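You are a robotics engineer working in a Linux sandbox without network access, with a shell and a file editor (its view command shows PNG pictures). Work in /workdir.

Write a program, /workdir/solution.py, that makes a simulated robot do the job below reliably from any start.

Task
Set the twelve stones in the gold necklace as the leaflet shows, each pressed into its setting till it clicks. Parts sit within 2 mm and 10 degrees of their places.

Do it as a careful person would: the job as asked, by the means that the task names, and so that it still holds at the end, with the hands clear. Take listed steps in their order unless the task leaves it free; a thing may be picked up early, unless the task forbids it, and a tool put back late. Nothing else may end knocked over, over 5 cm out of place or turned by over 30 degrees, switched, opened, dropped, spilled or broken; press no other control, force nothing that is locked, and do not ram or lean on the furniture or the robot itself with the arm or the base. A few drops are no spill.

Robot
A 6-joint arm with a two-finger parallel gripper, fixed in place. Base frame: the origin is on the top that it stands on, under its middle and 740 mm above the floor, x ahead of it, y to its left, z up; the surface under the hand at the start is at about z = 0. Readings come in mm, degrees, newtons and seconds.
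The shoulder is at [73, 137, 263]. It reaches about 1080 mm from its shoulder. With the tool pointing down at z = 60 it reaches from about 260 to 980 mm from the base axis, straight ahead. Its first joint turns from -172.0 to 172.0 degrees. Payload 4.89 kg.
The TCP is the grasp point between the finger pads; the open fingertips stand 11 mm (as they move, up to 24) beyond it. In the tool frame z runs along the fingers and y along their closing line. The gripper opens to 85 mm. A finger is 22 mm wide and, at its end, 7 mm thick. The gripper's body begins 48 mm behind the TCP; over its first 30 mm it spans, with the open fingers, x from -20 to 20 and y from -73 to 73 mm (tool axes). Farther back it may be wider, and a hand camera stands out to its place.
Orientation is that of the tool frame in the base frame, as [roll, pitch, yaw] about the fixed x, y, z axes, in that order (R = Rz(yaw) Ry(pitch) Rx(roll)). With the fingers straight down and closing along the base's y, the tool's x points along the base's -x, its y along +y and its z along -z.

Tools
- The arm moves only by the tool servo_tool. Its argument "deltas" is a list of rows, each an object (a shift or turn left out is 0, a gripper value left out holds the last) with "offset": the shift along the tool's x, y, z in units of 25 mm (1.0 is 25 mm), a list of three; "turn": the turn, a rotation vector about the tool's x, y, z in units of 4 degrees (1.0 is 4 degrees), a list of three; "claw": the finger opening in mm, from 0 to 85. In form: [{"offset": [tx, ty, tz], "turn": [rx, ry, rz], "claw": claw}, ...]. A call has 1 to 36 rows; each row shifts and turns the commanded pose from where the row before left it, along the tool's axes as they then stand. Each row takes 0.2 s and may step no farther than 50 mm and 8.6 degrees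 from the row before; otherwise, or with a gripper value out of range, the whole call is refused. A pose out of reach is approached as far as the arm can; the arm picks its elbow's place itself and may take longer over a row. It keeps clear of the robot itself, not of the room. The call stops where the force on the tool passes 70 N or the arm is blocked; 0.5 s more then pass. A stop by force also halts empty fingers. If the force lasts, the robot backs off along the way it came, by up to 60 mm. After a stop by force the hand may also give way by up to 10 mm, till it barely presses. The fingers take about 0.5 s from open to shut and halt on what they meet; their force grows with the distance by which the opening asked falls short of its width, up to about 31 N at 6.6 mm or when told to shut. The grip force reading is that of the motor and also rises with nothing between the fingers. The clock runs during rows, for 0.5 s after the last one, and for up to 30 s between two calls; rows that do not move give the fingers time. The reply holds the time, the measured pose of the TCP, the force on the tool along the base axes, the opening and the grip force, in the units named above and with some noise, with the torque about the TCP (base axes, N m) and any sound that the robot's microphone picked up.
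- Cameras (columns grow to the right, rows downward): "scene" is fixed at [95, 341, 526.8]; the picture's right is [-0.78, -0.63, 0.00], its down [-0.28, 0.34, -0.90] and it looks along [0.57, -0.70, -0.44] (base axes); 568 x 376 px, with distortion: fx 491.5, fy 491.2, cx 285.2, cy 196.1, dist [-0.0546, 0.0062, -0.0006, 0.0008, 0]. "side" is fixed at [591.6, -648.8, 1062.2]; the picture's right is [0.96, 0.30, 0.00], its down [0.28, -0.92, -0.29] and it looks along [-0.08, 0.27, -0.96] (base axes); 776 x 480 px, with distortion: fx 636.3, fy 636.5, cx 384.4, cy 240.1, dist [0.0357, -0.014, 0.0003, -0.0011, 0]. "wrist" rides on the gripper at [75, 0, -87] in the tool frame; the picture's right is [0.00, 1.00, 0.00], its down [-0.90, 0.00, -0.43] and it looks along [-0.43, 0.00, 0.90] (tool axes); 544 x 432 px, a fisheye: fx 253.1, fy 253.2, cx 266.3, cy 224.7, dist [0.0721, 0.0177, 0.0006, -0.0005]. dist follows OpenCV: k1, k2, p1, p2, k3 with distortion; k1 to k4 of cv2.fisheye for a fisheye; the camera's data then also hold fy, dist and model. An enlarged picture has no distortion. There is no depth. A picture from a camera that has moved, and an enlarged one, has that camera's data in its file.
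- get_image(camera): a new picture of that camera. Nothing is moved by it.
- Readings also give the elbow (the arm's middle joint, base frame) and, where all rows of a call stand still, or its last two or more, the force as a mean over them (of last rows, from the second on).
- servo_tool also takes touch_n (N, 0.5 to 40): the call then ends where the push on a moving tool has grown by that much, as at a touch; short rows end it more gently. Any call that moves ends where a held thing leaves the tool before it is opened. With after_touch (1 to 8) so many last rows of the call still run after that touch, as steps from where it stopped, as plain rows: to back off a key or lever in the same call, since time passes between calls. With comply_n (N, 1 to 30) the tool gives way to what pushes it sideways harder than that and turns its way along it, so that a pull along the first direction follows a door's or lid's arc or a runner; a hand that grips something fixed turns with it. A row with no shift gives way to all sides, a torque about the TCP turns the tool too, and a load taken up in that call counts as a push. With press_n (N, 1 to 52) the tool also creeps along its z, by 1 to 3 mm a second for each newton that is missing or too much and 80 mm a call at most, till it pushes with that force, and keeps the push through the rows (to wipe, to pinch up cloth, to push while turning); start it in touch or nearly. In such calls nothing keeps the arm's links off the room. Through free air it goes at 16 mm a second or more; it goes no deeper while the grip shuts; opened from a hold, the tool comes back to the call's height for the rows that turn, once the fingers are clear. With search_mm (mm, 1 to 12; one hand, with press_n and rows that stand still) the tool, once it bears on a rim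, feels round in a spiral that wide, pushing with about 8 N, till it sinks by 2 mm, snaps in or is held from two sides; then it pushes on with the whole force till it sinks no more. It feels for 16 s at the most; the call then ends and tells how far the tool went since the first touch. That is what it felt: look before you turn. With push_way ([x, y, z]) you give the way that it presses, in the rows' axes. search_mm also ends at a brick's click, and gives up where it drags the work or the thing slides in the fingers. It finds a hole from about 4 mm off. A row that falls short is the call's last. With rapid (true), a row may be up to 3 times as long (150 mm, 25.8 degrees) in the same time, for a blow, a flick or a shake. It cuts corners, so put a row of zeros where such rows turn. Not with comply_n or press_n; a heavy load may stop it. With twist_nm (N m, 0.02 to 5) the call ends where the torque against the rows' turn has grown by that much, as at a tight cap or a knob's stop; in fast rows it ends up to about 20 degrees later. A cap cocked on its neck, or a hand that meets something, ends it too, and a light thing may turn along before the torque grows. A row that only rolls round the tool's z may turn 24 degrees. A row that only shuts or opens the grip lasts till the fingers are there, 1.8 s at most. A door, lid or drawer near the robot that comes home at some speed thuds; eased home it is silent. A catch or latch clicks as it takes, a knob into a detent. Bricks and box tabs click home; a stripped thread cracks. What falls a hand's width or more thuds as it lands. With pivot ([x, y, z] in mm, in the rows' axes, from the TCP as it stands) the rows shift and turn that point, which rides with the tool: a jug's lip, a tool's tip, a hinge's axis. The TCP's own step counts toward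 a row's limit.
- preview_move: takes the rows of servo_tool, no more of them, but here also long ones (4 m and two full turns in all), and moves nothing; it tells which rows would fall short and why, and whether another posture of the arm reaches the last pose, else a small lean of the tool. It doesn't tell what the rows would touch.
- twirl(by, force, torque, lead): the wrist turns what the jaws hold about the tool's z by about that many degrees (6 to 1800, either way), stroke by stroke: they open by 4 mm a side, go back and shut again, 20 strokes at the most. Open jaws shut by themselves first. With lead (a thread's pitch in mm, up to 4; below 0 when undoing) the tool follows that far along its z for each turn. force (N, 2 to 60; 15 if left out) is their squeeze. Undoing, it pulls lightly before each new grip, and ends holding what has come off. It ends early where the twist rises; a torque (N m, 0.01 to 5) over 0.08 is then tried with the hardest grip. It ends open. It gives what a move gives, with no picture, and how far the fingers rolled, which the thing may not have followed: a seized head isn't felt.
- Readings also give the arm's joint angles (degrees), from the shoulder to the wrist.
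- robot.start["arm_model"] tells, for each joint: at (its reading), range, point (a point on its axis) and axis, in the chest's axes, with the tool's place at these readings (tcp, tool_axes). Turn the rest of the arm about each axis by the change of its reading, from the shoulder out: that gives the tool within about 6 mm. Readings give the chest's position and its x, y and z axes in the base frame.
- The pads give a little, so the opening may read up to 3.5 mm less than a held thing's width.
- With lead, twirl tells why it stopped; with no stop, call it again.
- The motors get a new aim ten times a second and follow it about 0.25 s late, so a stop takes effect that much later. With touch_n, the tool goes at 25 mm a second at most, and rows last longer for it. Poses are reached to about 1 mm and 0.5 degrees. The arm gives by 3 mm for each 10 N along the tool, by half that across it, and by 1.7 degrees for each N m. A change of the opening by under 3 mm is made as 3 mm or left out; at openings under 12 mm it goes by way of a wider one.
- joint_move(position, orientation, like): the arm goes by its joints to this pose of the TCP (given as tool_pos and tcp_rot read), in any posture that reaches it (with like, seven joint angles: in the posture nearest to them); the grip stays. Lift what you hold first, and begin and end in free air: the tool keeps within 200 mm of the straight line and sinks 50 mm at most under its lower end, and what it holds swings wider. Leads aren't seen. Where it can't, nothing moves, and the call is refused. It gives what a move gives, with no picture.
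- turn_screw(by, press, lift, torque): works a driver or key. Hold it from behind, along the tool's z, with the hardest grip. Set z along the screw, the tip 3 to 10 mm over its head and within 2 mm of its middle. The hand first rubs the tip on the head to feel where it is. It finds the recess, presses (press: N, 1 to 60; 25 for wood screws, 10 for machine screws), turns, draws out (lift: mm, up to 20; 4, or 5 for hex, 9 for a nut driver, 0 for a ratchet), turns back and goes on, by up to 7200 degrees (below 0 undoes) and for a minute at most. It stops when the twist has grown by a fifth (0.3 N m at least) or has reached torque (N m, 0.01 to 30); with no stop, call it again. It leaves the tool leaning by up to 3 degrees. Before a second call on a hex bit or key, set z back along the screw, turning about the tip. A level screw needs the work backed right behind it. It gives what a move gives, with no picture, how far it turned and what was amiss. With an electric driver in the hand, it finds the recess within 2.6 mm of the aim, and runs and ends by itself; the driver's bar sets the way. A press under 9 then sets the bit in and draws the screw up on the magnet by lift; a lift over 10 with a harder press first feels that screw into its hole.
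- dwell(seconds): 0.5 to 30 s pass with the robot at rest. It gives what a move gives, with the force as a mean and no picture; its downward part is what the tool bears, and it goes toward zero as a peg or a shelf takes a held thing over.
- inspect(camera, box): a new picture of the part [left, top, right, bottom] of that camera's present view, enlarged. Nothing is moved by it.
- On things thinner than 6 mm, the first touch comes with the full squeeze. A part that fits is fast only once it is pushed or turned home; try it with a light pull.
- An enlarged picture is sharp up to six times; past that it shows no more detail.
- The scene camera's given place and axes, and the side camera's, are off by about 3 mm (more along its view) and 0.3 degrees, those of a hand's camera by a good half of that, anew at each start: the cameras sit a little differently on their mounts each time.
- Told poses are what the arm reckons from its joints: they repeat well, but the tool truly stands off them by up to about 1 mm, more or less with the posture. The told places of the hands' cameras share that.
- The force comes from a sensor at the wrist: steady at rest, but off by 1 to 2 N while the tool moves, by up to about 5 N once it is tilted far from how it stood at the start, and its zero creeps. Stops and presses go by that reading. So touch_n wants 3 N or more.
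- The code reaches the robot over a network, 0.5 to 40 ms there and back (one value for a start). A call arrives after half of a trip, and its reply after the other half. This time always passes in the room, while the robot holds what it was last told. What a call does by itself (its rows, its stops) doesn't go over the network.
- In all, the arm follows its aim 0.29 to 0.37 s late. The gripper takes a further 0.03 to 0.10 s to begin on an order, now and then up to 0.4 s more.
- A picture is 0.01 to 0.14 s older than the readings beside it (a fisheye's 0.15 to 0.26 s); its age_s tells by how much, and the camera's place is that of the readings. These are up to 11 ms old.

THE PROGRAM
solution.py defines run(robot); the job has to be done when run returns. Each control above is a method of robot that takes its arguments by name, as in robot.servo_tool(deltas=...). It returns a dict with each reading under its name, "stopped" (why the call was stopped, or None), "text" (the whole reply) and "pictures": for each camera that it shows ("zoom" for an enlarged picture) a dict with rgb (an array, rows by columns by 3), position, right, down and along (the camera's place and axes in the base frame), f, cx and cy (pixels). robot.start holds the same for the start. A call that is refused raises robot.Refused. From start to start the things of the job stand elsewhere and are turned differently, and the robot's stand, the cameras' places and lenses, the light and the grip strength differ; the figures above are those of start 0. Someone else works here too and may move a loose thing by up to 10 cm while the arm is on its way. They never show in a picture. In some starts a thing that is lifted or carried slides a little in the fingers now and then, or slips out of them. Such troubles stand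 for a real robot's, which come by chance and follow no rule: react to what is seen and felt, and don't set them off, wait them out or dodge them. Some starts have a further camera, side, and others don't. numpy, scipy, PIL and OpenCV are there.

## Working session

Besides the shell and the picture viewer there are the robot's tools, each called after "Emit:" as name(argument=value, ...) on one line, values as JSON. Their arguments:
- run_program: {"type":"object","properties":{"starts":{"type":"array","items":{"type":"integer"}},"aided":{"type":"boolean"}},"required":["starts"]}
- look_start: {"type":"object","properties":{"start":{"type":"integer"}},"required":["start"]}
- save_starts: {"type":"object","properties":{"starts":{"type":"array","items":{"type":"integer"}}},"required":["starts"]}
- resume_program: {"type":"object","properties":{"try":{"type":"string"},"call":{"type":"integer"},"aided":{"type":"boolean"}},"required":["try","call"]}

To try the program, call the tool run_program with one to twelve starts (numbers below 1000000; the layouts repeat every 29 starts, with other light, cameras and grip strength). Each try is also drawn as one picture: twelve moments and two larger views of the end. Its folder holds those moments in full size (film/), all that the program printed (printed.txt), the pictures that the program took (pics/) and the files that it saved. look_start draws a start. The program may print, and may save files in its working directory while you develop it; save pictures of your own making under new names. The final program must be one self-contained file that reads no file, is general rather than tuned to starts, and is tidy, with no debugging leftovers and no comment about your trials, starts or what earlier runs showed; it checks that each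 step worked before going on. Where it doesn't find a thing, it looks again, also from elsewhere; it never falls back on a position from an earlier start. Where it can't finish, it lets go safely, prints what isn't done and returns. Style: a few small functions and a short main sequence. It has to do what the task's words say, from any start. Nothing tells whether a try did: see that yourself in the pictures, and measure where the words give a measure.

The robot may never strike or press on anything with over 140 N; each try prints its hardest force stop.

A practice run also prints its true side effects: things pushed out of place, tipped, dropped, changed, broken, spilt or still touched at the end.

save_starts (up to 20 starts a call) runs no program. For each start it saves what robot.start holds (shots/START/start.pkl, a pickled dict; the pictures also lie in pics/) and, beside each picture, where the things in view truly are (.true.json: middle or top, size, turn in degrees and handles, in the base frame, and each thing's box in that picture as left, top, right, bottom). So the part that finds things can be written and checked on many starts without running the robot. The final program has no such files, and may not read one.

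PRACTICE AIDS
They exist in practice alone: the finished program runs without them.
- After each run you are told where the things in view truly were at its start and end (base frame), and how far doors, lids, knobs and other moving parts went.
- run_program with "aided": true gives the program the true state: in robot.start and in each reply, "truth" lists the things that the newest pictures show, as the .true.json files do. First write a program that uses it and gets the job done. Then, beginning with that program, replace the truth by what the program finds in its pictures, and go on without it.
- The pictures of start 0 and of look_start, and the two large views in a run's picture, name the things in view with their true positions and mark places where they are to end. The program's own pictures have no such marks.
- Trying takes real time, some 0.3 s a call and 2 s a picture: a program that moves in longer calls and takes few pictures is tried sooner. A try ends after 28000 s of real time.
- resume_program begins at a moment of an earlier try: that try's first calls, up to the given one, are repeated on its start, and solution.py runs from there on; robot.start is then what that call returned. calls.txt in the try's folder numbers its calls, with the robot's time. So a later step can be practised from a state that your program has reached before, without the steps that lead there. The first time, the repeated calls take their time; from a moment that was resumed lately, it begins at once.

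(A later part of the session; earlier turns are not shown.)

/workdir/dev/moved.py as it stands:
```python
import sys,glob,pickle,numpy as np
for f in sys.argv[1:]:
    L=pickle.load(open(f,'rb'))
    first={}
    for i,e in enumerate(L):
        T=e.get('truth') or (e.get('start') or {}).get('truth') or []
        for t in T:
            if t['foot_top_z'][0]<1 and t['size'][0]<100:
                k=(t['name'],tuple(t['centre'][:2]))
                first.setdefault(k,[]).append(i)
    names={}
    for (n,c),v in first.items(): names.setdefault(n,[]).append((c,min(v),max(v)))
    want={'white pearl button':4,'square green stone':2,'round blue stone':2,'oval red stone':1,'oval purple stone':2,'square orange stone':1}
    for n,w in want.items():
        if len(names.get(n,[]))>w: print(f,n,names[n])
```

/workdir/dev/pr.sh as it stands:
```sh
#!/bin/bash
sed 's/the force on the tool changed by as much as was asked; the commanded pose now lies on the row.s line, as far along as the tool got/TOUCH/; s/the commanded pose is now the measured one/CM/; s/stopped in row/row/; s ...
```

Emit:
run_program(starts=[7,28,5,29,31,35,37,38,39,40,41,42], aided=true)

```text
start 7: the program ran to its end; ended at 376 s after 228 calls; force stops 0; side effects: none; picture: runs/011_start7/film.png
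truly, at the start (base frame, mm): white pearl button middle [270.0, -418.0, 6.0], turned 135.0 degrees; square green stone middle [180.0, -414.0, 6.0], turned 54.0 degrees; round blue stone middle [178.0, -780.0, 6.0], turned 147.0 degrees; oval red stone middle [277.0, -368.0, 6.0], turned 44.0 degrees; round blue stone middle [127.0, -735.0, 6.0], turned -23.0 degrees; square green stone middle [277.0, -814.0, 6.0], turned 106.0 degrees; white pearl button middle [401.0, -780.0, 6.0], turned -140.0 degrees; white pearl button middle [436.0, -887.0, 6.0], turned -77.0 degrees; oval purple stone middle [432.0, -368.0, 6.0], turned 92.0 degrees; square orange stone middle [232.0, -476.0, 6.0], turned -163.0 degrees; oval purple stone middle [106.0, -632.0, 6.0], turned 179.0 degrees; white pearl button middle [85.0, -818.0, 6.0], turned 168.0 degrees; setting slate middle [270.0, -630.0, 10.0], turned -90.0 degrees; teal crystal drop middle [184.0, -227.0, 19.0], turned 90.0 degrees; white pearl bead middle [238.0, -226.0, 8.0], turned 78.0 degrees; blue barrel bead middle [291.0, -226.0, 10.0], turned 34.0 degrees
truly, at the end (base frame, mm): white pearl button middle [307.0, -550.0, 24.0], turned 136.0 degrees; square green stone middle [271.0, -563.0, 24.0], turned 90.0 degrees; round blue stone middle [245.0, -667.0, 24.0], turned 146.0 degrees; oval red stone middle [277.0, -368.0, 6.0], turned 44.0 degrees; round blue stone middle [245.0, -592.0, 24.0], turned -24.0 degrees; square green stone middle [271.0, -696.0, 24.0], turned 91.0 degrees; white pearl button middle [308.0, -709.0, 24.0], turned -140.0 degrees; white pearl button middle [223.0, -705.0, 24.0], turned -115.0 degrees; oval purple stone middle [203.0, -669.0, 24.0], turned 91.0 degrees; square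 orange stone middle [196.0, -629.0, 24.0], turned -179.0 degrees; oval purple stone middle [203.0, -589.0, 24.0], turned -90.0 degrees; white pearl button middle [223.0, -554.0, 24.0], turned 171.0 degrees; setting slate middle [270.0, -629.0, 10.0], turned -90.0 degrees; necklace leaflet middle [549.0, -630.0, 133.0], turned -90.0 degrees
tool got  []
('white', array([ 304., -630.,   16.]), -205.0, 0)
== 11 white [-0. 34. 16.] cost 0 turn 0 lean 0 False
down | t 357.7 err [-0.8  0.3 -0.1] z 43.9 F [-0.3, 1.3, 0.7] w 27.6 0.1   []
grip | t 359.0 err [-0.8  0.2  0. ] z 44.0 F [-0.4, 0.9, 1.3] w 17.9 25.5   []
lift | t 360.3 err [-0.8  0.1 -0.6] z 67.4 F [-0.4, 0.7, 1.0] w 17.9 25.6   []
carry | t 361.8 err [-0.6 -0.3 -0.5] z 67.5 F [-0.2, 1.4, 0.6] w 17.9 26.1   []
floor {11: array([-1.12, -0.14, -0.  ])}
held [-0.8 -0.3 28.5] [-1.4  0.4 27.5] tilt 0 yaw -0.147337948019981
touch [-0.2  0.   1. ] | t 365.2 err [-0.4 -0.3  2. ] z 46.7 F [-0.8, 1.6, 5.6] w 17.9 25.5   []
search [-0.7 -0.1 -0.3] | t 368.1 err [0. 0. 0.] z 45.4 F [-0.5, 0.8, 2.5] w 17.9 26.0 stopped in row 4: it sank and bears again, or is held from two sides; the commanded pose is now the measured one snap []
open | t 369.4 err [ 0.   0.1 -0.3] z 45.1 F [-0.9, 0.7, 1.0] w 26.5 0.0   []
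up | t 370.6 err [0.  0.2 0.2] z 68.2 F [-0.8, 1.1, 0.4] w 26.5 0.0   []

start 28: the program ran to its end; ended at 358 s after 232 calls; force stops 0; side effects: none; picture: runs/011_start28/film.png
truly, at the start (base frame, mm): white pearl button middle [440.0, -350.0, 6.0], turned 20.0 degrees; square green stone middle [564.0, -412.0, 6.0], turned -59.0 degrees; round blue stone middle [507.0, -430.0, 6.0], turned -17.0 degrees; oval red stone middle [474.0, 7.0, 6.0], turned 83.0 degrees; round blue stone middle [824.0, -592.0, 6.0], turned -148.0 degrees; square green stone middle [972.0, -401.0, 6.0], turned -149.0 degrees; white pearl button middle [796.0, -448.0, 6.0], turned 82.0 degrees; white pearl button middle [650.0, -546.0, 6.0], turned -112.0 degrees; oval purple stone middle [516.0, -206.0, 6.0], turned -7.0 degrees; square orange stone middle [499.0, -255.0, 6.0], turned 10.0 degrees; oval purple stone middle [699.0, -48.0, 6.0], turned 168.0 degrees; white pearl button middle [749.0, -473.0, 6.0], turned 145.0 degrees; sun catcher leaflet middle [384.0, 328.0, 133.0], turned -45.0 degrees; gold spacer bead middle [433.0, 46.0, 5.0], turned 17.0 degrees; white pearl bead middle [396.0, 83.0, 8.0], turned -173.0 degrees; blue barrel bead middle [401.0, 10.0, 10.0], turned 79.0 degrees
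truly, at the end (base frame, mm): white pearl button middle [641.0, -207.0, 24.0], turned 22.0 degrees; square green stone middle [625.0, -242.0, 24.0], turned -45.0 degrees; round blue stone middle [627.0, -281.0, 24.0], turned -13.0 degrees; oval red stone middle [647.0, -314.0, 24.0], turned 136.0 degrees; round blue stone middle [680.0, -334.0, 24.0], turned -168.0 degrees; square green stone middle [719.0, -336.0, 24.0], turned 135.0 degrees; white pearl button middle [754.0, -319.0, 24.0], turned 81.0 degrees; white pearl button middle [691.0, -376.0, 24.0], turned -110.0 degrees; oval purple stone middle [595.0, -309.0, 24.0], turned -45.0 degrees; square orange stone middle [619.0, -342.0, 24.0], turned 45.0 degrees; oval purple stone middle [652.0, -365.0, 24.0], turned 136.0 degrees; white pearl button middle [584.0, -270.0, 24.0], turned 146.0 degrees; setting slate middle [671.0, -290.0, 10.0], turned -45.0 degrees; necklace leaflet middle [926.0, -165.0, 133.0], turned -47.0 degrees
6 F [-0.1, 0.0, 0.4] w 26.4 0.1   []
grip | t 342.1 err [-0.7 -0.1  0.2] z 28.7 F [-0.3, 0.5, 0.5] w 18.0 33.5   []
lift | t 343.3 err [-0.6  0.1  0.2] z 68.2 F [-0.2, 0.2, -0.5] w 18.0 34.2   []
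carry | t 345.2 err [-0.3 -0.1  0.6] z 68.6 F [-0.2, -0.3, -0.3] w 18.0 33.4   []
floor {11: array([-1.75, -0.8 , -0.  ])}
held [-0.6 -0.4 28.7] [-0.4  0.1 28.6] tilt 0 yaw -0.23931362003008871
touch [ 0.6 -0.6  1.9] | t 348.5 err [ 0.4 -0.9  0. ] z 47.8 F [0.2, -0.8, 1.0] w 18.0 33.8 stopped in row 7: the force on the tool changed by as much as was asked; the commanded pose now lies on the row's line, as far along as the tool got  []
search [ 0.7 -1.2  0.7] | t 350.9 err [0. 0. 0.] z 46.6 F [0.2, -0.5, 0.9] w 18.0 34.0 stopped in row 4: it sank and bears again, or is held from two sides; the commanded pose is now the measured one snap []
open | t 352.1 err [ 0.   0.  -0.1] z 46.5 F [-0.2, -0.1, 0.3] w 26.4 0.1   []
up | t 353.1 err [ 0.4  0.3 -0.9] z 67.1 F [-0.2, 0.3, -0.5] w 26.4 0.1   []

start 5: the program ran to its end; ended at 369 s after 228 calls; force stops 0; side effects: none; picture: runs/011_start5/film.png
truly, at the start (base frame, mm): white pearl button middle [539.0, 749.0, 6.0], turned -64.0 degrees; square green stone middle [517.0, 554.0, 6.0], turned 97.0 degrees; round blue stone middle [550.0, 843.0, 6.0], turned -145.0 degrees; oval red stone middle [144.0, 662.0, 6.0], turned 82.0 degrees; round blue stone middle [432.0, 841.0, 6.0], turned -140.0 degrees; square green stone middle [612.0, 654.0, 6.0], turned -167.0 degrees; white pearl button middle [297.0, 513.0, 6.0], turned 147.0 degrees; white pearl button middle [561.0, 660.0, 6.0], turned -130.0 degrees; oval purple stone middle [445.0, 621.0, 6.0], turned -171.0 degrees; square orange stone middle [47.0, 530.0, 6.0], turned -41.0 degrees; oval purple stone middle [261.0, 485.0, 6.0], turned -100.0 degrees; white pearl button middle [499.0, 868.0, 6.0], turned 180.0 degrees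; setting slate middle [325.0, 707.0, 10.0], turned 45.0 degrees; blue barrel bead middle [25.0, 436.0, 10.0], turned 169.0 degrees; teal crystal drop middle [101.0, 362.0, 19.0], turned -135.0 degrees; white pearl bead middle [62.0, 399.0, 8.0], turned -147.0 degrees
truly, at the end (base frame, mm): white pearl button middle [542.0, 751.0, 6.0], turned -61.0 degrees; square green stone middle [277.0, 660.0, 24.0], turned 136.0 degrees; round blue stone middle [369.0, 716.0, 24.0], turned -155.0 degrees; oval red stone middle [349.0, 682.0, 24.0], turned 45.0 degrees; round blue stone middle [316.0, 662.0, 24.0], turned 149.0 degrees; square green stone middle [371.0, 754.0, 24.0], turned -135.0 degrees; white pearl button middle [242.0, 677.0, 24.0], turned 146.0 degrees; white pearl button middle [305.0, 620.0, 24.0], turned -129.0 degrees; oval purple stone middle [344.0, 631.0, 24.0], turned -135.0 degrees; square orange stone middle [377.0, 654.0, 24.0], turned -45.0 degrees; oval purple stone middle [401.0, 687.0, 24.0], turned -135.0 degrees; white pearl button middle [355.0, 789.0, 24.0], turned 160.0 degrees; setting slate middle [325.0, 706.0, 10.0], turned 45.0 degrees; necklace leaflet middle [145.0, 930.0, 133.0], turned 40.0 degrees
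[349., 682.,  18.]), -45.0, 0), ('blue', array([316., 662.,  18.]), 59.0, 0), ('green', array([371., 754.,  18.]), -225.0, 0), ('white', array([242., 677.,  18.]), 56.0, 0), ('white', array([305., 620.,  18.]), -219.0, 0), ('purple', array([344., 631.,  18.]), -225.0, 0), ('orange', array([377., 654.,  18.]), -135.0, 0), ('purple', array([401., 687.,  18.]), -225.0, 0), ('white', array([355., 789.,  18.]), 70.0, 0)]
[('white', array([542., 751.,   0.]), -151.0, 0), ('green', array([277., 660.,  18.]), 46.0, 0), ('blue', array([369., 716.,  18.]), -245.0, 0), ('red', array([349., 682.,  18.]), -45.0, 0), ('blue', array([316., 662.,  18.]), 59.0, 0), ('green', array([371., 754.,  18.]), -225.0, 0), ('white', array([242., 677.,  18.]), 56.0, 0), ('white', array([305., 620.,  18.]), -219.0, 0), ('purple', array([344., 631.,  18.]), -225.0, 0), ('orange', array([377., 654.,  18.]), -135.0, 0), ('purple', array([401., 687.,  18.]), -225.0, 0), ('white', array([355., 789.,  18.]), 70.0, 0)]

start 29: the program ran to its end; ended at 331 s after 207 calls; force stops 0; side effects: none; picture: runs/011_start29/film.png
truly, at the start (base frame, mm): white pearl button middle [463.0, -201.0, 6.0], turned 47.0 degrees; square green stone middle [338.0, -232.0, 6.0], turned -45.0 degrees; round blue stone middle [635.0, -584.0, 6.0], turned -158.0 degrees; oval red stone middle [472.0, -252.0, 6.0], turned 61.0 degrees; round blue stone middle [815.0, -542.0, 6.0], turned 75.0 degrees; square green stone middle [818.0, -424.0, 6.0], turned 11.0 degrees; white pearl button middle [745.0, -441.0, 6.0], turned -149.0 degrees; white pearl button middle [536.0, -456.0, 6.0], turned 31.0 degrees; oval purple stone middle [471.0, -417.0, 6.0], turned 121.0 degrees; square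 orange stone middle [359.0, -285.0, 6.0], turned -120.0 degrees; oval purple stone middle [373.0, -339.0, 6.0], turned 147.0 degrees; white pearl button middle [486.0, -467.0, 6.0], turned -126.0 degrees
truly, at the end (base frame, mm): white pearl button middle [606.0, -242.0, 24.0], turned 45.0 degrees; square green stone middle [590.0, -277.0, 24.0], turned -45.0 degrees; round blue stone middle [592.0, -315.0, 24.0], turned -173.0 degrees; oval red stone middle [611.0, -348.0, 24.0], turned 135.0 degrees; round blue stone middle [644.0, -368.0, 24.0], turned 34.0 degrees; square green stone middle [683.0, -371.0, 24.0], turned 45.0 degrees; white pearl button middle [718.0, -354.0, 24.0], turned -149.0 degrees; white pearl button middle [549.0, -304.0, 24.0], turned 31.0 degrees; oval purple stone middle [560.0, -343.0, 24.0], turned 135.0 degrees; square orange stone middle [583.0, -377.0, 24.0], turned -135.0 degrees; oval purple stone middle [616.0, -400.0, 24.0], turned 135.0 degrees; white pearl button middle [655.0, -411.0, 24.0], turned -125.0 degrees; setting slate middle [635.0, -324.0, 10.0], turned -45.0 degrees; necklace leaflet middle [765.0, -97.0, 133.0], turned -37.0 degrees
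r [ 0.  -0.1  0.2] z 28.7 F [0.6, -0.7, 0.8] w 26.5 0.1   []
grip | t 310.4 err [ 0.  -0.1  0.3] z 28.8 F [0.5, -0.2, 1.0] w 17.6 43.2   []
lift | t 311.7 err [ 0.1  0.3 -0.2] z 67.8 F [0.1, 0.0, -0.7] w 17.6 43.1   []
carry | t 313.5 err [0.2 0.3 0.1] z 68.1 F [-0.6, -0.1, 0.3] w 17.6 42.5   []
floor {11: array([-0.72,  0.17, -0.  ])}
held [-0.   0.1 28.8] [ 0.8 -0.4 29.1] tilt 0 yaw 0.21630194179203954
touch [0.7 0.6 1.7] | t 316.7 err [0.5 0.6 0. ] z 47.7 F [0.3, 0.0, 1.6] w 17.6 42.9 stopped in row 7: the force on the tool changed by as much as was asked; the commanded pose now lies on the row's line, as far along as the tool got  []
search [0.4 1.2 0.4] | t 323.3 err [0. 0. 0.] z 46.4 F [0.7, -0.5, 1.2] w 17.6 42.7 stopped in row 4: it sank and bears again, or is held from two sides; the commanded pose is now the measured one snap []
open | t 324.5 err [0. 0. 0.] z 46.4 F [0.1, -0.2, 0.5] w 26.5 0.0   []
up | t 325.6 err [ 0.   0.2 -0.5] z 67.5 F [0.1, 0.2, -0.7] w 26.5 0.1   []

start 31: the program ran to its end; ended at 333 s after 204 calls; force stops 0; side effects: none; picture: runs/011_start31/film.png
truly, at the start (base frame, mm): white pearl button middle [474.0, -40.0, 6.0], turned -69.0 degrees; square green stone middle [798.0, -427.0, 6.0], turned -9.0 degrees; round blue stone middle [738.0, -445.0, 6.0], turned 98.0 degrees; oval red stone middle [478.0, -178.0, 6.0], turned -176.0 degrees; round blue stone middle [672.0, -532.0, 6.0], turned 126.0 degrees; square green stone middle [532.0, -485.0, 6.0], turned -84.0 degrees; white pearl button middle [766.0, -519.0, 6.0], turned -167.0 degrees; white pearl button middle [836.0, -383.0, 6.0], turned 81.0 degrees; oval purple stone middle [464.0, -375.0, 6.0], turned 164.0 degrees; square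 orange stone middle [412.0, -178.0, 6.0], turned 101.0 degrees; oval purple stone middle [385.0, -247.0, 6.0], turned -150.0 degrees; white pearl button middle [444.0, -460.0, 6.0], turned 42.0 degrees; teal crystal drop middle [291.0, -101.0, 19.0], turned 135.0 degrees; white pearl bead middle [328.0, -62.0, 8.0], turned 123.0 degrees; blue barrel bead middle [366.0, -25.0, 10.0], turned 79.0 degrees; white pearl bead middle [251.0, -59.0, 8.0], turned 90.0 degrees
truly, at the end (base frame, mm): white pearl button middle [606.0, -242.0, 24.0], turned -81.0 degrees; square green stone middle [684.0, -371.0, 24.0], turned -45.0 degrees; round blue stone middle [592.0, -316.0, 24.0], turned 100.0 degrees; oval red stone middle [612.0, -349.0, 24.0], turned 134.0 degrees; round blue stone middle [645.0, -369.0, 24.0], turned 126.0 degrees; square green stone middle [590.0, -277.0, 24.0], turned -45.0 degrees; white pearl button middle [656.0, -412.0, 24.0], turned -164.0 degrees; white pearl button middle [719.0, -354.0, 24.0], turned 80.0 degrees; oval purple stone middle [560.0, -344.0, 24.0], turned 135.0 degrees; square orange stone middle [584.0, -377.0, 24.0], turned 136.0 degrees; oval purple stone middle [617.0, -401.0, 24.0], turned -45.0 degrees; white pearl button middle [549.0, -305.0, 24.0], turned 40.0 degrees; setting slate middle [636.0, -325.0, 10.0], turned -45.0 degrees; necklace leaflet middle [840.0, -170.0, 133.0], turned -50.0 degrees
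8.4 F [-0.2, 0.2, 0.6] w 26.4 0.2   []
grip | t 312.2 err [ 0.3 -0.4  0. ] z 28.5 F [0.2, -0.4, 0.8] w 17.6 38.3   []
lift | t 313.5 err [ 0.1 -0.5  0.3] z 68.3 F [0.0, 0.1, -0.5] w 17.6 38.9   []
carry | t 315.2 err [-0.2  0.1  0. ] z 68.0 F [0.2, -0.4, 0.0] w 17.6 38.5   []
floor {11: array([-1.18,  0.81, -0.  ])}
held [ 0.   0.5 28.5] [-0.   0.4 29. ] tilt 0 yaw -0.02880051864167399
touch [-0.9 -0.6  2.7] | t 318.0 err [-0.8 -0.9  0. ] z 48.4 F [-2.4, -1.0, 0.4] w 17.6 38.7 stopped in row 5: the force on the tool changed by as much as was asked; the commanded pose now lies on the row's line, as far along as the tool got  []
search [-2.5 -0.8  0.4] | t 325.3 err [0. 0. 0.] z 46.1 F [0.4, 0.0, -0.1] w 17.6 39.1 stopped in row 4: it sank and bears again, or is held from two sides; the commanded pose is now the measured one snap []
open | t 326.8 err [ 0.3 -0.3  0.5] z 46.6 F [0.1, -0.4, 0.3] w 26.4 0.0   []
up | t 327.9 err [ 0.  -0.3  0.4] z 68.4 F [-0.2, -0.3, -0.3] w 26.4 0.1   []

start 35: the program ran to its end; ended at 335 s after 212 calls; force stops 0; side effects: none; picture: runs/011_start35/film.png
truly, at the start (base frame, mm): white pearl button middle [424.0, -152.0, 6.0], turned -29.0 degrees; square green stone middle [690.0, -481.0, 6.0], turned -14.0 degrees; round blue stone middle [709.0, -519.0, 6.0], turned -3.0 degrees; oval red stone middle [462.0, -102.0, 6.0], turned -178.0 degrees; round blue stone middle [870.0, -505.0, 6.0], turned -167.0 degrees; square green stone middle [721.0, -442.0, 6.0], turned 147.0 degrees; white pearl button middle [770.0, -479.0, 6.0], turned -118.0 degrees; white pearl button middle [710.0, -594.0, 6.0], turned -45.0 degrees; oval purple stone middle [514.0, -55.0, 6.0], turned 159.0 degrees; square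 orange stone middle [499.0, -391.0, 6.0], turned 143.0 degrees; oval purple stone middle [512.0, -447.0, 6.0], turned -150.0 degrees; white pearl button middle [659.0, -591.0, 6.0], turned 151.0 degrees; necklace leaflet middle [813.0, -124.0, 133.0], turned -49.0 degrees; gold spacer bead middle [397.0, 10.0, 5.0], turned 17.0 degrees; white pearl bead middle [361.0, 47.0, 8.0], turned -173.0 degrees; blue barrel bead middle [366.0, -25.0, 10.0], turned 79.0 degrees
truly, at the end (base frame, mm): white pearl button middle [606.0, -241.0, 24.0], turned -30.0 degrees; square green stone middle [683.0, -371.0, 24.0], turned -45.0 degrees; round blue stone middle [592.0, -315.0, 24.0], turned -5.0 degrees; oval red stone middle [611.0, -348.0, 24.0], turned 135.0 degrees; round blue stone middle [644.0, -368.0, 24.0], turned 180.0 degrees; square green stone middle [590.0, -276.0, 24.0], turned -135.0 degrees; white pearl button middle [718.0, -354.0, 24.0], turned -120.0 degrees; white pearl button middle [655.0, -411.0, 24.0], turned -45.0 degrees; oval purple stone middle [616.0, -400.0, 24.0], turned 135.0 degrees; square orange stone middle [583.0, -376.0, 24.0], turned 135.0 degrees; oval purple stone middle [560.0, -343.0, 24.0], turned -45.0 degrees; white pearl button middle [549.0, -304.0, 24.0], turned 150.0 degrees; setting slate middle [635.0, -324.0, 10.0], turned -45.0 degrees; necklace leaflet middle [813.0, -124.0, 133.0], turned -49.0 degrees
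 -0.5] z 67.5 F [-0.2, -0.4, -0.4] w 26.4 0.1   []
== 11 white [ 243. -137.    0.] cost 0 turn 0 lean 0 False
down | t 315.9 err [-0.5  0.   0.5] z 29.0 F [0.4, -0.5, 0.6] w 26.4 0.2   []
grip | t 317.1 err [-0.5  0.   0.6] z 29.1 F [0.3, -0.4, 0.7] w 18.0 41.6   []
lift | t 318.3 err [-0.4 -0.4  0.3] z 68.3 F [0.2, -0.4, -0.3] w 18.0 42.2   []
carry | t 320.1 err [-0.3  0.4  0.1] z 68.1 F [0.0, -0.7, -0.1] w 18.0 42.0   []
floor {11: array([-1.61,  0.56, -0.  ])}
held [-0.4 -0.3 29.1] [-0.1 -0.2 29.1] tilt 0 yaw 0.1518303524538851
touch [-0.1 -0.3  1.5] | t 323.3 err [-0.  -0.7  2.5] z 47.8 F [0.0, 0.2, 4.1] w 18.0 41.5   []
search [-0.1 -0.1  0.5] | t 327.0 err [0. 0. 0.] z 46.8 F [-0.1, -0.4, 1.4] w 18.0 42.0 stopped in row 4: it sank and bears again, or is held from two sides; the commanded pose is now the measured one snap []
open | t 328.2 err [ 0.   0.1 -0.4] z 46.4 F [-0.1, -0.3, 0.2] w 26.4 0.0   []
up | t 329.3 err [-0.1 -0.   0. ] z 68.0 F [0.0, -0.6, -0.4] w 26.4 0.2   []

start 37: the program ran to its end; ended at 334 s after 206 calls; force stops 0; side effects: none; picture: runs/011_start37/film.png
truly, at the start (base frame, mm): white pearl button middle [335.0, -423.0, 6.0], turned 32.0 degrees; square green stone middle [220.0, -449.0, 6.0], turned 87.0 degrees; round blue stone middle [381.0, -842.0, 6.0], turned 167.0 degrees; oval red stone middle [256.0, -416.0, 6.0], turned 170.0 degrees; round blue stone middle [67.0, -580.0, 6.0], turned -95.0 degrees; square green stone middle [95.0, -787.0, 6.0], turned -32.0 degrees; white pearl button middle [357.0, -950.0, 6.0], turned 58.0 degrees; white pearl button middle [259.0, -805.0, 6.0], turned 110.0 degrees; oval purple stone middle [143.0, -292.0, 6.0], turned -18.0 degrees; square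 orange stone middle [306.0, -311.0, 6.0], turned 165.0 degrees; oval purple stone middle [154.0, -438.0, 6.0], turned -39.0 degrees; white pearl button middle [102.0, -622.0, 6.0], turned 180.0 degrees; setting slate middle [270.0, -630.0, 10.0], turned -90.0 degrees
truly, at the end (base frame, mm): white pearl button middle [335.0, -423.0, 6.0], turned 32.0 degrees; square green stone middle [220.0, -449.0, 6.0], turned 87.0 degrees; round blue stone middle [381.0, -842.0, 6.0], turned 167.0 degrees; oval red stone middle [256.0, -416.0, 6.0], turned 170.0 degrees; round blue stone middle [67.0, -580.0, 6.0], turned -95.0 degrees; square green stone middle [95.0, -787.0, 6.0], turned -32.0 degrees; white pearl button middle [357.0, -950.0, 6.0], turned 58.0 degrees; white pearl button middle [259.0, -805.0, 6.0], turned 110.0 degrees; oval purple stone middle [143.0, -292.0, 6.0], turned -18.0 degrees; square orange stone middle [306.0, -311.0, 6.0], turned 165.0 degrees; oval purple stone middle [154.0, -438.0, 6.0], turned -39.0 degrees; white pearl button middle [102.0, -622.0, 6.0], turned 180.0 degrees; setting slate middle [270.0, -630.0, 10.0], turned -90.0 degrees; necklace leaflet middle [543.0, -584.0, 133.0], turned -84.0 degrees
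 -580.,    0.]), -185.0, 0), ('green', array([  95., -787.,    0.]), -122.0, 0), ('white', array([ 357., -950.,    0.]), -32.0, 0), ('white', array([ 259., -805.,    0.]), 20.0, 0), ('purple', array([ 143., -292.,    0.]), -108.0, 0), ('orange', array([ 306., -311.,    0.]), 75.0, 0), ('purple', array([ 154., -438.,    0.]), -129.0, 0), ('white', array([ 102., -622.,    0.]), 90.0, 0)]
[('white', array([ 335., -423.,    0.]), -58.0, 0), ('green', array([ 220., -449.,    0.]), -3.0, 0), ('blue', array([ 381., -842.,    0.]), 77.0, 0), ('red', array([ 256., -416.,    0.]), 80.0, 0), ('blue', array([  67., -580.,    0.]), -185.0, 0), ('green', array([  95., -787.,    0.]), -122.0, 0), ('white', array([ 357., -950.,    0.]), -32.0, 0), ('white', array([ 259., -805.,    0.]), 20.0, 0), ('purple', array([ 143., -292.,    0.]), -108.0, 0), ('orange', array([ 306., -311.,    0.]), 75.0, 0), ('purple', array([ 154., -438.,    0.]), -129.0, 0), ('white', array([ 102., -622.,    0.]), 90.0, 0)]

start 38: the program ran to its end; ended at 376 s after 236 calls; force stops 0; side effects: none; picture: runs/011_start38/film.png
truly, at the start (base frame, mm): white pearl button middle [642.0, -107.0, 6.0], turned -136.0 degrees; square green stone middle [518.0, -398.0, 6.0], turned 28.0 degrees; round blue stone middle [981.0, -489.0, 6.0], turned 5.0 degrees; oval red stone middle [489.0, -295.0, 6.0], turned 91.0 degrees; round blue stone middle [600.0, -458.0, 6.0], turned 84.0 degrees; square green stone middle [780.0, -488.0, 6.0], turned 0.0 degrees; white pearl button middle [603.0, -530.0, 6.0], turned -158.0 degrees; white pearl button middle [463.0, -355.0, 6.0], turned 78.0 degrees; oval purple stone middle [462.0, -160.0, 6.0], turned -94.0 degrees; square orange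 stone middle [615.0, -155.0, 6.0], turned 65.0 degrees; oval purple stone middle [517.0, -149.0, 6.0], turned -3.0 degrees; white pearl button middle [849.0, -527.0, 6.0], turned -86.0 degrees; gold spacer bead middle [468.0, 10.0, 5.0], turned 17.0 degrees; necklace leaflet middle [839.0, -100.0, 133.0], turned -46.0 degrees; blue barrel bead middle [436.0, -25.0, 10.0], turned 79.0 degrees; white pearl bead middle [431.0, 47.0, 8.0], turned -173.0 degrees
truly, at the end (base frame, mm): white pearl button middle [676.0, -242.0, 24.0], turned -135.0 degrees; square green stone middle [660.0, -278.0, 24.0], turned 45.0 degrees; round blue stone middle [715.0, -369.0, 24.0], turned -14.0 degrees; oval red stone middle [682.0, -349.0, 24.0], turned 136.0 degrees; round blue stone middle [662.0, -316.0, 24.0], turned 85.0 degrees; square green stone middle [754.0, -371.0, 24.0], turned 45.0 degrees; white pearl button middle [726.0, -412.0, 24.0], turned -159.0 degrees; white pearl button middle [619.0, -305.0, 24.0], turned 80.0 degrees; oval purple stone middle [687.0, -401.0, 24.0], turned -44.0 degrees; square orange stone middle [654.0, -378.0, 24.0], turned 46.0 degrees; oval purple stone middle [630.0, -344.0, 24.0], turned -45.0 degrees; white pearl button middle [789.0, -355.0, 24.0], turned -115.0 degrees; setting slate middle [706.0, -325.0, 10.0], turned -45.0 degrees; necklace leaflet middle [839.0, -100.0, 133.0], turned -46.0 degrees
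.5 -0.2 -0.3] z 67.7 F [-0.6, 0.8, -0.4] w 26.4 0.1   []
== 11 white [  72. -218.    0.] cost 0 turn 2 lean 0 False
down | t 354.0 err [-0.5 -0.6 -0.6] z 27.9 F [-1.2, 0.4, 0.0] w 26.4 0.1   []
grip | t 355.3 err [-0.5 -0.6 -0.5] z 28.0 F [-0.9, 0.3, 0.2] w 18.1 34.5   []
lift | t 356.6 err [-0.5 -0.3 -0.3] z 67.7 F [-1.3, 0.4, -0.6] w 18.1 35.0   []
carry | t 358.4 err [-0.2  0.1  0. ] z 68.0 F [-1.1, -0.2, 0.1] w 18.1 34.5   []
floor {11: array([-1.21,  0.27, -0.  ])}
held [-0.8 -0.  28. ] [-1.1 -0.3 28. ] tilt 0 yaw 0.13831594286330073
touch [ 0.5 -0.6  1.2] | t 361.7 err [-0.3 -0.7  2.2] z 46.4 F [-2.0, 1.2, 3.9] w 18.1 34.5   []
search [-0.4 -0.9  0.1] | t 368.1 err [0. 0. 0.] z 45.3 F [-0.9, 0.8, 1.4] w 18.1 34.5 stopped in row 4: it sank and bears again, or is held from two sides; the commanded pose is now the measured one snap []
open | t 369.4 err [0. 0. 0.] z 45.3 F [-0.9, 0.8, 0.2] w 26.4 0.1   []
up | t 370.5 err [-0.6  0.2 -0.4] z 67.6 F [-1.2, 0.2, -0.8] w 26.4 0.1   []

start 39: the program ran to its end; ended at 371 s after 233 calls; force stops 0; side effects: none; picture: runs/011_start39/film.png
truly, at the start (base frame, mm): white pearl button middle [587.0, -214.0, 6.0], turned 133.0 degrees; square green stone middle [563.0, -377.0, 6.0], turned 113.0 degrees; round blue stone middle [844.0, -524.0, 6.0], turned -149.0 degrees; oval red stone middle [576.0, -80.0, 6.0], turned 71.0 degrees; round blue stone middle [801.0, -510.0, 6.0], turned -36.0 degrees; square green stone middle [885.0, -623.0, 6.0], turned 83.0 degrees; white pearl button middle [825.0, -452.0, 6.0], turned -86.0 degrees; white pearl button middle [761.0, -497.0, 6.0], turned -57.0 degrees; oval purple stone middle [499.0, -379.0, 6.0], turned -110.0 degrees; square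 orange stone middle [534.0, -269.0, 6.0], turned 143.0 degrees; oval purple stone middle [644.0, -494.0, 6.0], turned 147.0 degrees; white pearl button middle [607.0, -591.0, 6.0], turned 54.0 degrees; teal crystal drop middle [362.0, -101.0, 19.0], turned 135.0 degrees; blue barrel bead middle [436.0, -25.0, 10.0], turned 79.0 degrees; white pearl bead middle [399.0, -62.0, 8.0], turned 123.0 degrees; gold spacer bead middle [468.0, 10.0, 5.0], turned 17.0 degrees
truly, at the end (base frame, mm): white pearl button middle [677.0, -242.0, 24.0], turned 135.0 degrees; square green stone middle [661.0, -277.0, 24.0], turned 135.0 degrees; round blue stone middle [716.0, -369.0, 24.0], turned 170.0 degrees; oval red stone middle [683.0, -349.0, 24.0], turned 135.0 degrees; round blue stone middle [663.0, -316.0, 24.0], turned -35.0 degrees; square green stone middle [754.0, -371.0, 25.0], turned 45.0 degrees; white pearl button middle [790.0, -355.0, 24.0], turned -85.0 degrees; white pearl button middle [620.0, -305.0, 24.0], turned -59.0 degrees; oval purple stone middle [631.0, -344.0, 24.0], turned -44.0 degrees; square orange stone middle [655.0, -377.0, 24.0], turned 135.0 degrees; oval purple stone middle [688.0, -401.0, 24.0], turned 135.0 degrees; white pearl button middle [727.0, -412.0, 24.0], turned 55.0 degrees; setting slate middle [707.0, -325.0, 10.0], turned -45.0 degrees; necklace leaflet middle [889.0, -135.0, 133.0], turned -40.0 degrees
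.4  0. ] z 28.5 F [0.3, 0.8, 1.0] w 28.9 0.1   []
grip | t 351.5 err [ 0.8 -0.4  0.1] z 28.6 F [0.5, 0.9, 1.3] w 17.7 19.5   []
lift | t 352.8 err [ 0.4 -0.3  0.1] z 68.1 F [-0.1, 0.3, 0.3] w 17.7 20.1   []
carry | t 354.8 err [ 0.1 -0.1  0.1] z 68.1 F [-0.1, 0.3, 0.3] w 17.7 20.1   []
floor {11: array([-0.6 ,  0.51, -0.  ])}
held [ 0.3  0.7 28.6] [-0.2  0.2 29.1] tilt 0 yaw 0.035071468762339464
touch [ 0.  -0.3  3.4] | t 358.0 err [ 0.4 -0.8  0. ] z 49.2 F [-0.2, 0.4, 1.3] w 17.7 20.1 stopped in row 7: the force on the tool changed by as much as was asked; the commanded pose now lies on the row's line, as far along as the tool got  []
search [-2.5  0.1 -0.1] | t 363.3 err [0. 0. 0.] z 45.7 F [1.0, -0.1, 1.9] w 17.7 19.5 stopped in row 4: it sank and bears again, or is held from two sides; the commanded pose is now the measured one snap []
open | t 364.6 err [0. 0. 0.] z 45.7 F [0.2, 0.5, 1.2] w 25.6 0.1   []
up | t 365.6 err [-0.4  0.5 -0.4] z 67.6 F [-0.1, 0.5, 0.4] w 26.0 0.0   []

start 40: the program ran to its end; ended at 311 s after 182 calls; force stops 0; side effects: none; picture: runs/011_start40/film.png
truly, at the start (base frame, mm): white pearl button middle [413.0, -336.0, 6.0], turned 180.0 degrees; square green stone middle [528.0, -211.0, 6.0], turned -7.0 degrees; round blue stone middle [763.0, -505.0, 6.0], turned 25.0 degrees; oval red stone middle [432.0, -204.0, 6.0], turned -152.0 degrees; round blue stone middle [748.0, -600.0, 6.0], turned 151.0 degrees; square green stone middle [827.0, -463.0, 6.0], turned -23.0 degrees; white pearl button middle [741.0, -535.0, 6.0], turned -50.0 degrees; white pearl button middle [542.0, -481.0, 6.0], turned -8.0 degrees; oval purple stone middle [469.0, -155.0, 6.0], turned 47.0 degrees; square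 orange stone middle [579.0, -113.0, 6.0], turned 124.0 degrees; oval purple stone middle [486.0, -246.0, 6.0], turned -22.0 degrees; white pearl button middle [658.0, -567.0, 6.0], turned -148.0 degrees; gold spacer bead middle [397.0, 10.0, 5.0], turned 17.0 degrees; white pearl bead middle [361.0, 47.0, 8.0], turned -173.0 degrees; blue barrel bead middle [366.0, -25.0, 10.0], turned 79.0 degrees; purple round bead middle [288.0, 55.0, 9.0], turned -26.0 degrees
truly, at the end (base frame, mm): white pearl button middle [607.0, -242.0, 24.0], turned 180.0 degrees; square green stone middle [590.0, -277.0, 24.0], turned -45.0 degrees; round blue stone middle [592.0, -316.0, 24.0], turned 26.0 degrees; oval red stone middle [612.0, -349.0, 24.0], turned -45.0 degrees; round blue stone middle [645.0, -369.0, 24.0], turned 151.0 degrees; square green stone middle [684.0, -371.0, 24.0], turned -45.0 degrees; white pearl button middle [719.0, -355.0, 24.0], turned -50.0 degrees; white pearl button middle [549.0, -305.0, 24.0], turned -10.0 degrees; oval purple stone middle [617.0, -400.0, 24.0], turned 135.0 degrees; square orange stone middle [584.0, -377.0, 24.0], turned 135.0 degrees; oval purple stone middle [560.0, -344.0, 24.0], turned -45.0 degrees; white pearl button middle [656.0, -412.0, 24.0], turned -148.0 degrees; setting slate middle [636.0, -325.0, 10.0], turned -45.0 degrees; necklace leaflet middle [797.0, -105.0, 133.0], turned -35.0 degrees
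0.3 -0.6] z 27.9 F [0.2, -0.4, 0.3] w 26.4 0.0   []
grip | t 286.9 err [-0.3  0.2 -0.5] z 28.0 F [0.4, -0.3, 0.9] w 17.5 30.0   []
lift | t 288.1 err [0.5 0.3 0.6] z 68.6 F [0.3, -0.1, -0.2] w 17.5 29.7   []
carry | t 289.9 err [-0.1  0.7  0. ] z 68.0 F [-0.4, -0.3, -0.1] w 17.5 29.9   []
floor {11: array([-1.62,  1.67, -0.  ])}
held [-0.2 -0.4 28. ] [ 0.6  0.2 28. ] tilt 0 yaw 0.04733842652944986
touch [0.1 0.7 3.4] | t 292.9 err [0.1 0.3 0. ] z 48.6 F [-0.3, -0.2, 1.0] w 17.5 30.2 stopped in row 7: the force on the tool changed by as much as was asked; the commanded pose now lies on the row's line, as far along as the tool got  []
search [-0.5 -2.4 -0.3] | t 303.1 err [0. 0. 0.] z 44.9 F [1.2, -0.2, 1.9] w 17.5 30.1 stopped in row 4: it sank and bears again, or is held from two sides; the commanded pose is now the measured one snap []
open | t 304.4 err [0. 0. 0.] z 44.9 F [0.1, -0.1, 0.3] w 26.4 0.1   []
up | t 305.4 err [ 0.1 -0.3  0.1] z 68.1 F [-0.1, -0.4, -0.2] w 26.7 0.0   []

start 41: the program ran to its end; ended at 356 s after 214 calls; force stops 0; side effects: none; picture: runs/011_start41/film.png
truly, at the start (base frame, mm): white pearl button middle [481.0, -239.0, 6.0], turned -66.0 degrees; square green stone middle [523.0, -134.0, 6.0], turned -116.0 degrees; round blue stone middle [652.0, -466.0, 6.0], turned 22.0 degrees; oval red stone middle [547.0, -75.0, 6.0], turned 158.0 degrees; round blue stone middle [647.0, -583.0, 6.0], turned -99.0 degrees; square green stone middle [975.0, -363.0, 6.0], turned 93.0 degrees; white pearl button middle [745.0, -465.0, 6.0], turned -165.0 degrees; white pearl button middle [466.0, -299.0, 6.0], turned -64.0 degrees; oval purple stone middle [543.0, -178.0, 6.0], turned 144.0 degrees; square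 orange stone middle [448.0, -150.0, 6.0], turned -165.0 degrees; oval purple stone middle [513.0, -466.0, 6.0], turned -34.0 degrees; white pearl button middle [803.0, -511.0, 6.0], turned -163.0 degrees; setting slate middle [672.0, -290.0, 10.0], turned -45.0 degrees; necklace leaflet middle [774.0, -42.0, 133.0], turned -39.0 degrees; teal crystal drop middle [326.0, -66.0, 19.0], turned 135.0 degrees; white pearl bead middle [363.0, -27.0, 8.0], turned 123.0 degrees
truly, at the end (base frame, mm): white pearl button middle [642.0, -207.0, 24.0], turned -65.0 degrees; square green stone middle [625.0, -242.0, 24.0], turned -135.0 degrees; round blue stone middle [627.0, -280.0, 24.0], turned 21.0 degrees; oval red stone middle [647.0, -314.0, 24.0], turned 135.0 degrees; round blue stone middle [680.0, -334.0, 24.0], turned -99.0 degrees; square green stone middle [719.0, -336.0, 24.0], turned 45.0 degrees; white pearl button middle [754.0, -319.0, 24.0], turned -164.0 degrees; white pearl button middle [584.0, -269.0, 24.0], turned -64.0 degrees; oval purple stone middle [595.0, -309.0, 24.0], turned 136.0 degrees; square orange stone middle [619.0, -342.0, 24.0], turned -135.0 degrees; oval purple stone middle [652.0, -365.0, 24.0], turned -45.0 degrees; white pearl button middle [691.0, -376.0, 24.0], turned -166.0 degrees; setting slate middle [671.0, -290.0, 10.0], turned -45.0 degrees; necklace leaflet middle [774.0, -42.0, 133.0], turned -39.0 degrees
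 0.   1.1] z 29.6 F [0.3, -0.2, 0.0] w 26.4 0.1   []
grip | t 337.6 err [-0.4  0.   1.2] z 29.7 F [0.6, 0.2, 0.4] w 17.5 24.3   []
lift | t 338.8 err [-0.3  0.1  1.8] z 69.8 F [0.3, -0.2, -0.4] w 17.5 24.4   []
carry | t 340.7 err [0.  0.7 1.4] z 69.4 F [0.0, 0.2, -0.2] w 17.5 25.2   []
floor {11: array([-1.71,  1.91, -0.  ])}
held [-0.3 -0.1 29.7] [ 0.3  0.7 29.4] tilt 0 yaw -0.06658729967966792
touch [-0.1 -0.2  3.3] | t 344.0 err [-0.1 -0.3  0. ] z 50.2 F [0.5, 0.4, 0.8] w 17.5 24.9 stopped in row 7: the force on the tool changed by as much as was asked; the commanded pose now lies on the row's line, as far along as the tool got  []
search [-0.6 -1.8  0.2] | t 348.2 err [0. 0. 0.] z 47.1 F [0.6, 0.5, 1.3] w 17.5 25.0 stopped in row 4: it sank and bears again, or is held from two sides; the commanded pose is now the measured one snap []
open | t 349.6 err [0. 0. 0.] z 47.1 F [0.6, 0.2, 0.3] w 26.7 0.2   []
up | t 350.7 err [-0.2  0.6 -0.1] z 67.9 F [0.4, -0.1, -0.2] w 26.7 0.0   []

start 42: the program ran to its end; ended at 342 s after 222 calls; force stops 0; side effects: none; picture: runs/011_start42/film.png
truly, at the start (base frame, mm): white pearl button middle [480.0, -245.0, 6.0], turned -120.0 degrees; square green stone middle [530.0, -280.0, 6.0], turned 145.0 degrees; round blue stone middle [771.0, -600.0, 6.0], turned -87.0 degrees; oval red stone middle [489.0, -313.0, 6.0], turned -18.0 degrees; round blue stone middle [790.0, -494.0, 6.0], turned -93.0 degrees; square green stone middle [699.0, -553.0, 6.0], turned -37.0 degrees; white pearl button middle [869.0, -499.0, 6.0], turned -88.0 degrees; white pearl button middle [634.0, -479.0, 6.0], turned 10.0 degrees; oval purple stone middle [536.0, -159.0, 6.0], turned 40.0 degrees; square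 orange stone middle [428.0, -216.0, 6.0], turned -172.0 degrees; oval purple stone middle [459.0, -157.0, 6.0], turned -140.0 degrees; white pearl button middle [556.0, -408.0, 6.0], turned 136.0 degrees; setting slate middle [707.0, -325.0, 10.0], turned -45.0 degrees; teal crystal drop middle [362.0, -101.0, 19.0], turned 135.0 degrees
truly, at the end (base frame, mm): white pearl button middle [677.0, -242.0, 24.0], turned -120.0 degrees; square green stone middle [661.0, -277.0, 24.0], turned 135.0 degrees; round blue stone middle [716.0, -369.0, 24.0], turned -114.0 degrees; oval red stone middle [682.0, -349.0, 24.0], turned -44.0 degrees; round blue stone middle [663.0, -316.0, 24.0], turned -94.0 degrees; square green stone middle [754.0, -371.0, 24.0], turned -45.0 degrees; white pearl button middle [789.0, -355.0, 24.0], turned -114.0 degrees; white pearl button middle [726.0, -412.0, 24.0], turned 11.0 degrees; oval purple stone middle [631.0, -344.0, 24.0], turned 135.0 degrees; square orange stone middle [654.0, -377.0, 24.0], turned -135.0 degrees; oval purple stone middle [687.0, -401.0, 24.0], turned -44.0 degrees; white pearl button middle [620.0, -305.0, 24.0], turned 135.0 degrees; setting slate middle [707.0, -325.0, 10.0], turned -45.0 degrees; necklace leaflet middle [950.0, -186.0, 133.0], turned -49.0 degrees
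0.  0.2] z 28.7 F [-0.5, 0.3, 0.8] w 26.5 0.0   []
grip | t 323.8 err [0.3 0.  0.3] z 28.8 F [-0.1, 0.3, 0.6] w 17.6 35.9   []
lift | t 325.0 err [0.8 0.2 0.5] z 68.5 F [0.0, 0.4, 0.2] w 17.6 36.0   []
carry | t 326.6 err [ 0.1 -0.   0.2] z 68.2 F [-0.5, -0.1, 0.0] w 17.6 36.1   []
floor {11: array([-0.51, -0.04, -0.  ])}
held [ 0.1  0.2 28.8] [-0.7  0.1 28.2] tilt 0 yaw 0.030644218217673824
touch [0.5 0.6 1.3] | t 329.7 err [0.  0.4 0. ] z 47.3 F [-0.2, 0.1, 1.0] w 17.6 35.6 stopped in row 7: the force on the tool changed by as much as was asked; the commanded pose now lies on the row's line, as far along as the tool got  []
search [-0.3  0.9 -0. ] | t 334.6 err [0. 0. 0.] z 46.0 F [1.0, -0.4, 1.3] w 17.6 35.8 stopped in row 4: it sank and bears again, or is held from two sides; the commanded pose is now the measured one snap []
open | t 335.8 err [-0.1  0.  -0.3] z 45.7 F [-0.1, -0.3, 0.6] w 26.5 0.0   []
up | t 336.8 err [-0.2 -0.3  0. ] z 68.0 F [-0.1, -0.8, -0.7] w 26.5 0.1   []
```

```bash
cd /workdir; for d in runs/011_*; do echo "#### $d $(grep -E '^grip' $d/printed.txt | head -1 | awk '{print $(NF-1)}')"; grep -E "SLID|LOST|MOVED|STOPPED|^no" $d/printed.txt | dev/pr.sh | cut -c1-200 | sort | uniq -c; grep -E "^top" $d/printed.txt | awk '{printf "%s:%s%s ", $2, $0 ~ /snap/ ? "SNAP" : "", ""} END {print ""}'; done; python3 dev/moved.py runs/011_*/log.pkl | cut -c1-250
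```

```text
#### runs/011_start28 33.8
      1 SLID
8: 11: 14:SNAP 8: 11: 14: 17:SNAP 
#### runs/011_start29 43.1
8: 11: 14: 17:SNAP 8: 11: 14: 17:SNAP 
#### runs/011_start31 38.8
8: 11: 14:SNAP 8: 11:SNAP 8: 11: 14: 17: 19:SNAP 
#### runs/011_start35 41.7
8: 11: 14:SNAP 8: 11: 14:SNAP 8: 11: 14:SNAP 
#### runs/011_start37 28.0
     12 LOST
      1 MOVED ('white', array([ 259., -805.,    0.]), 20.0, 0)

#### runs/011_start38 34.6
8: 11:SNAP 8: 11: 14:SNAP 8: 11: 14: 17:SNAP 8: 11: 14:SNAP 8: 11:SNAP 
#### runs/011_start39 19.7
      1 MOVED ('white', array([ 701., -549.,    0.]), -149.0, 0)
8: 11:SNAP 8: 11: 14: 17: 19:SNAP 8: 11: 14: 17: 19: 
#### runs/011_start40 30.2

#### runs/011_start41 24.9
      1 MOVED ('blue', array([ 680., -516.,    0.]), -72.0, 0)
8: 11: 14:SNAP 8: 11:SNAP 
#### runs/011_start42 36.0
8: 11: 14:SNAP 8: 11: 14:SNAP 8: 11: 14: 17:SNAP 
#### runs/011_start5 38.0
      1 LOST
8:SNAP 8: 11: 14: 17:SNAP 
#### runs/011_start7 16.1
      1 LOST
      1 MOVED ('white', array([ 267., -421.,    0.]), 46.0, 0)
      1 MOVED ('white', array([ 415., -712.,    0.]), -229.0, 0)
8: 11: 14: 17: 19:SNAP 8: 11: 14:SNAP 
runs/011_start39/log.pkl white pearl button [((587.0, -214.0), 0, 31), ((825.0, -452.0), 0, 34), ((761.0, -497.0), 0, 12), ((607.0, -591.0), 0, 51), ((701.0, -549.0), 13, 48)]
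runs/011_start41/log.pkl round blue stone [((652.0, -466.0), 0, 12), ((647.0, -583.0), 0, 18), ((680.0, -516.0), 13, 15)]
runs/011_start5/log.pkl white pearl button [((539.0, 749.0), 0, 52), ((297.0, 513.0), 0, 31), ((561.0, 660.0), 0, 49), ((499.0, 868.0), 0, 34), ((542.0, 751.0), 53, 56)]
runs/011_start7/log.pkl white pearl button [((270.0, -418.0), 0, 10), ((401.0, -780.0), 0, 30), ((436.0, -887.0), 0, 48), ((85.0, -818.0), 0, 45), ((267.0, -421.0), 11, 28), ((415.0, -712.0), 31, 33)]
```

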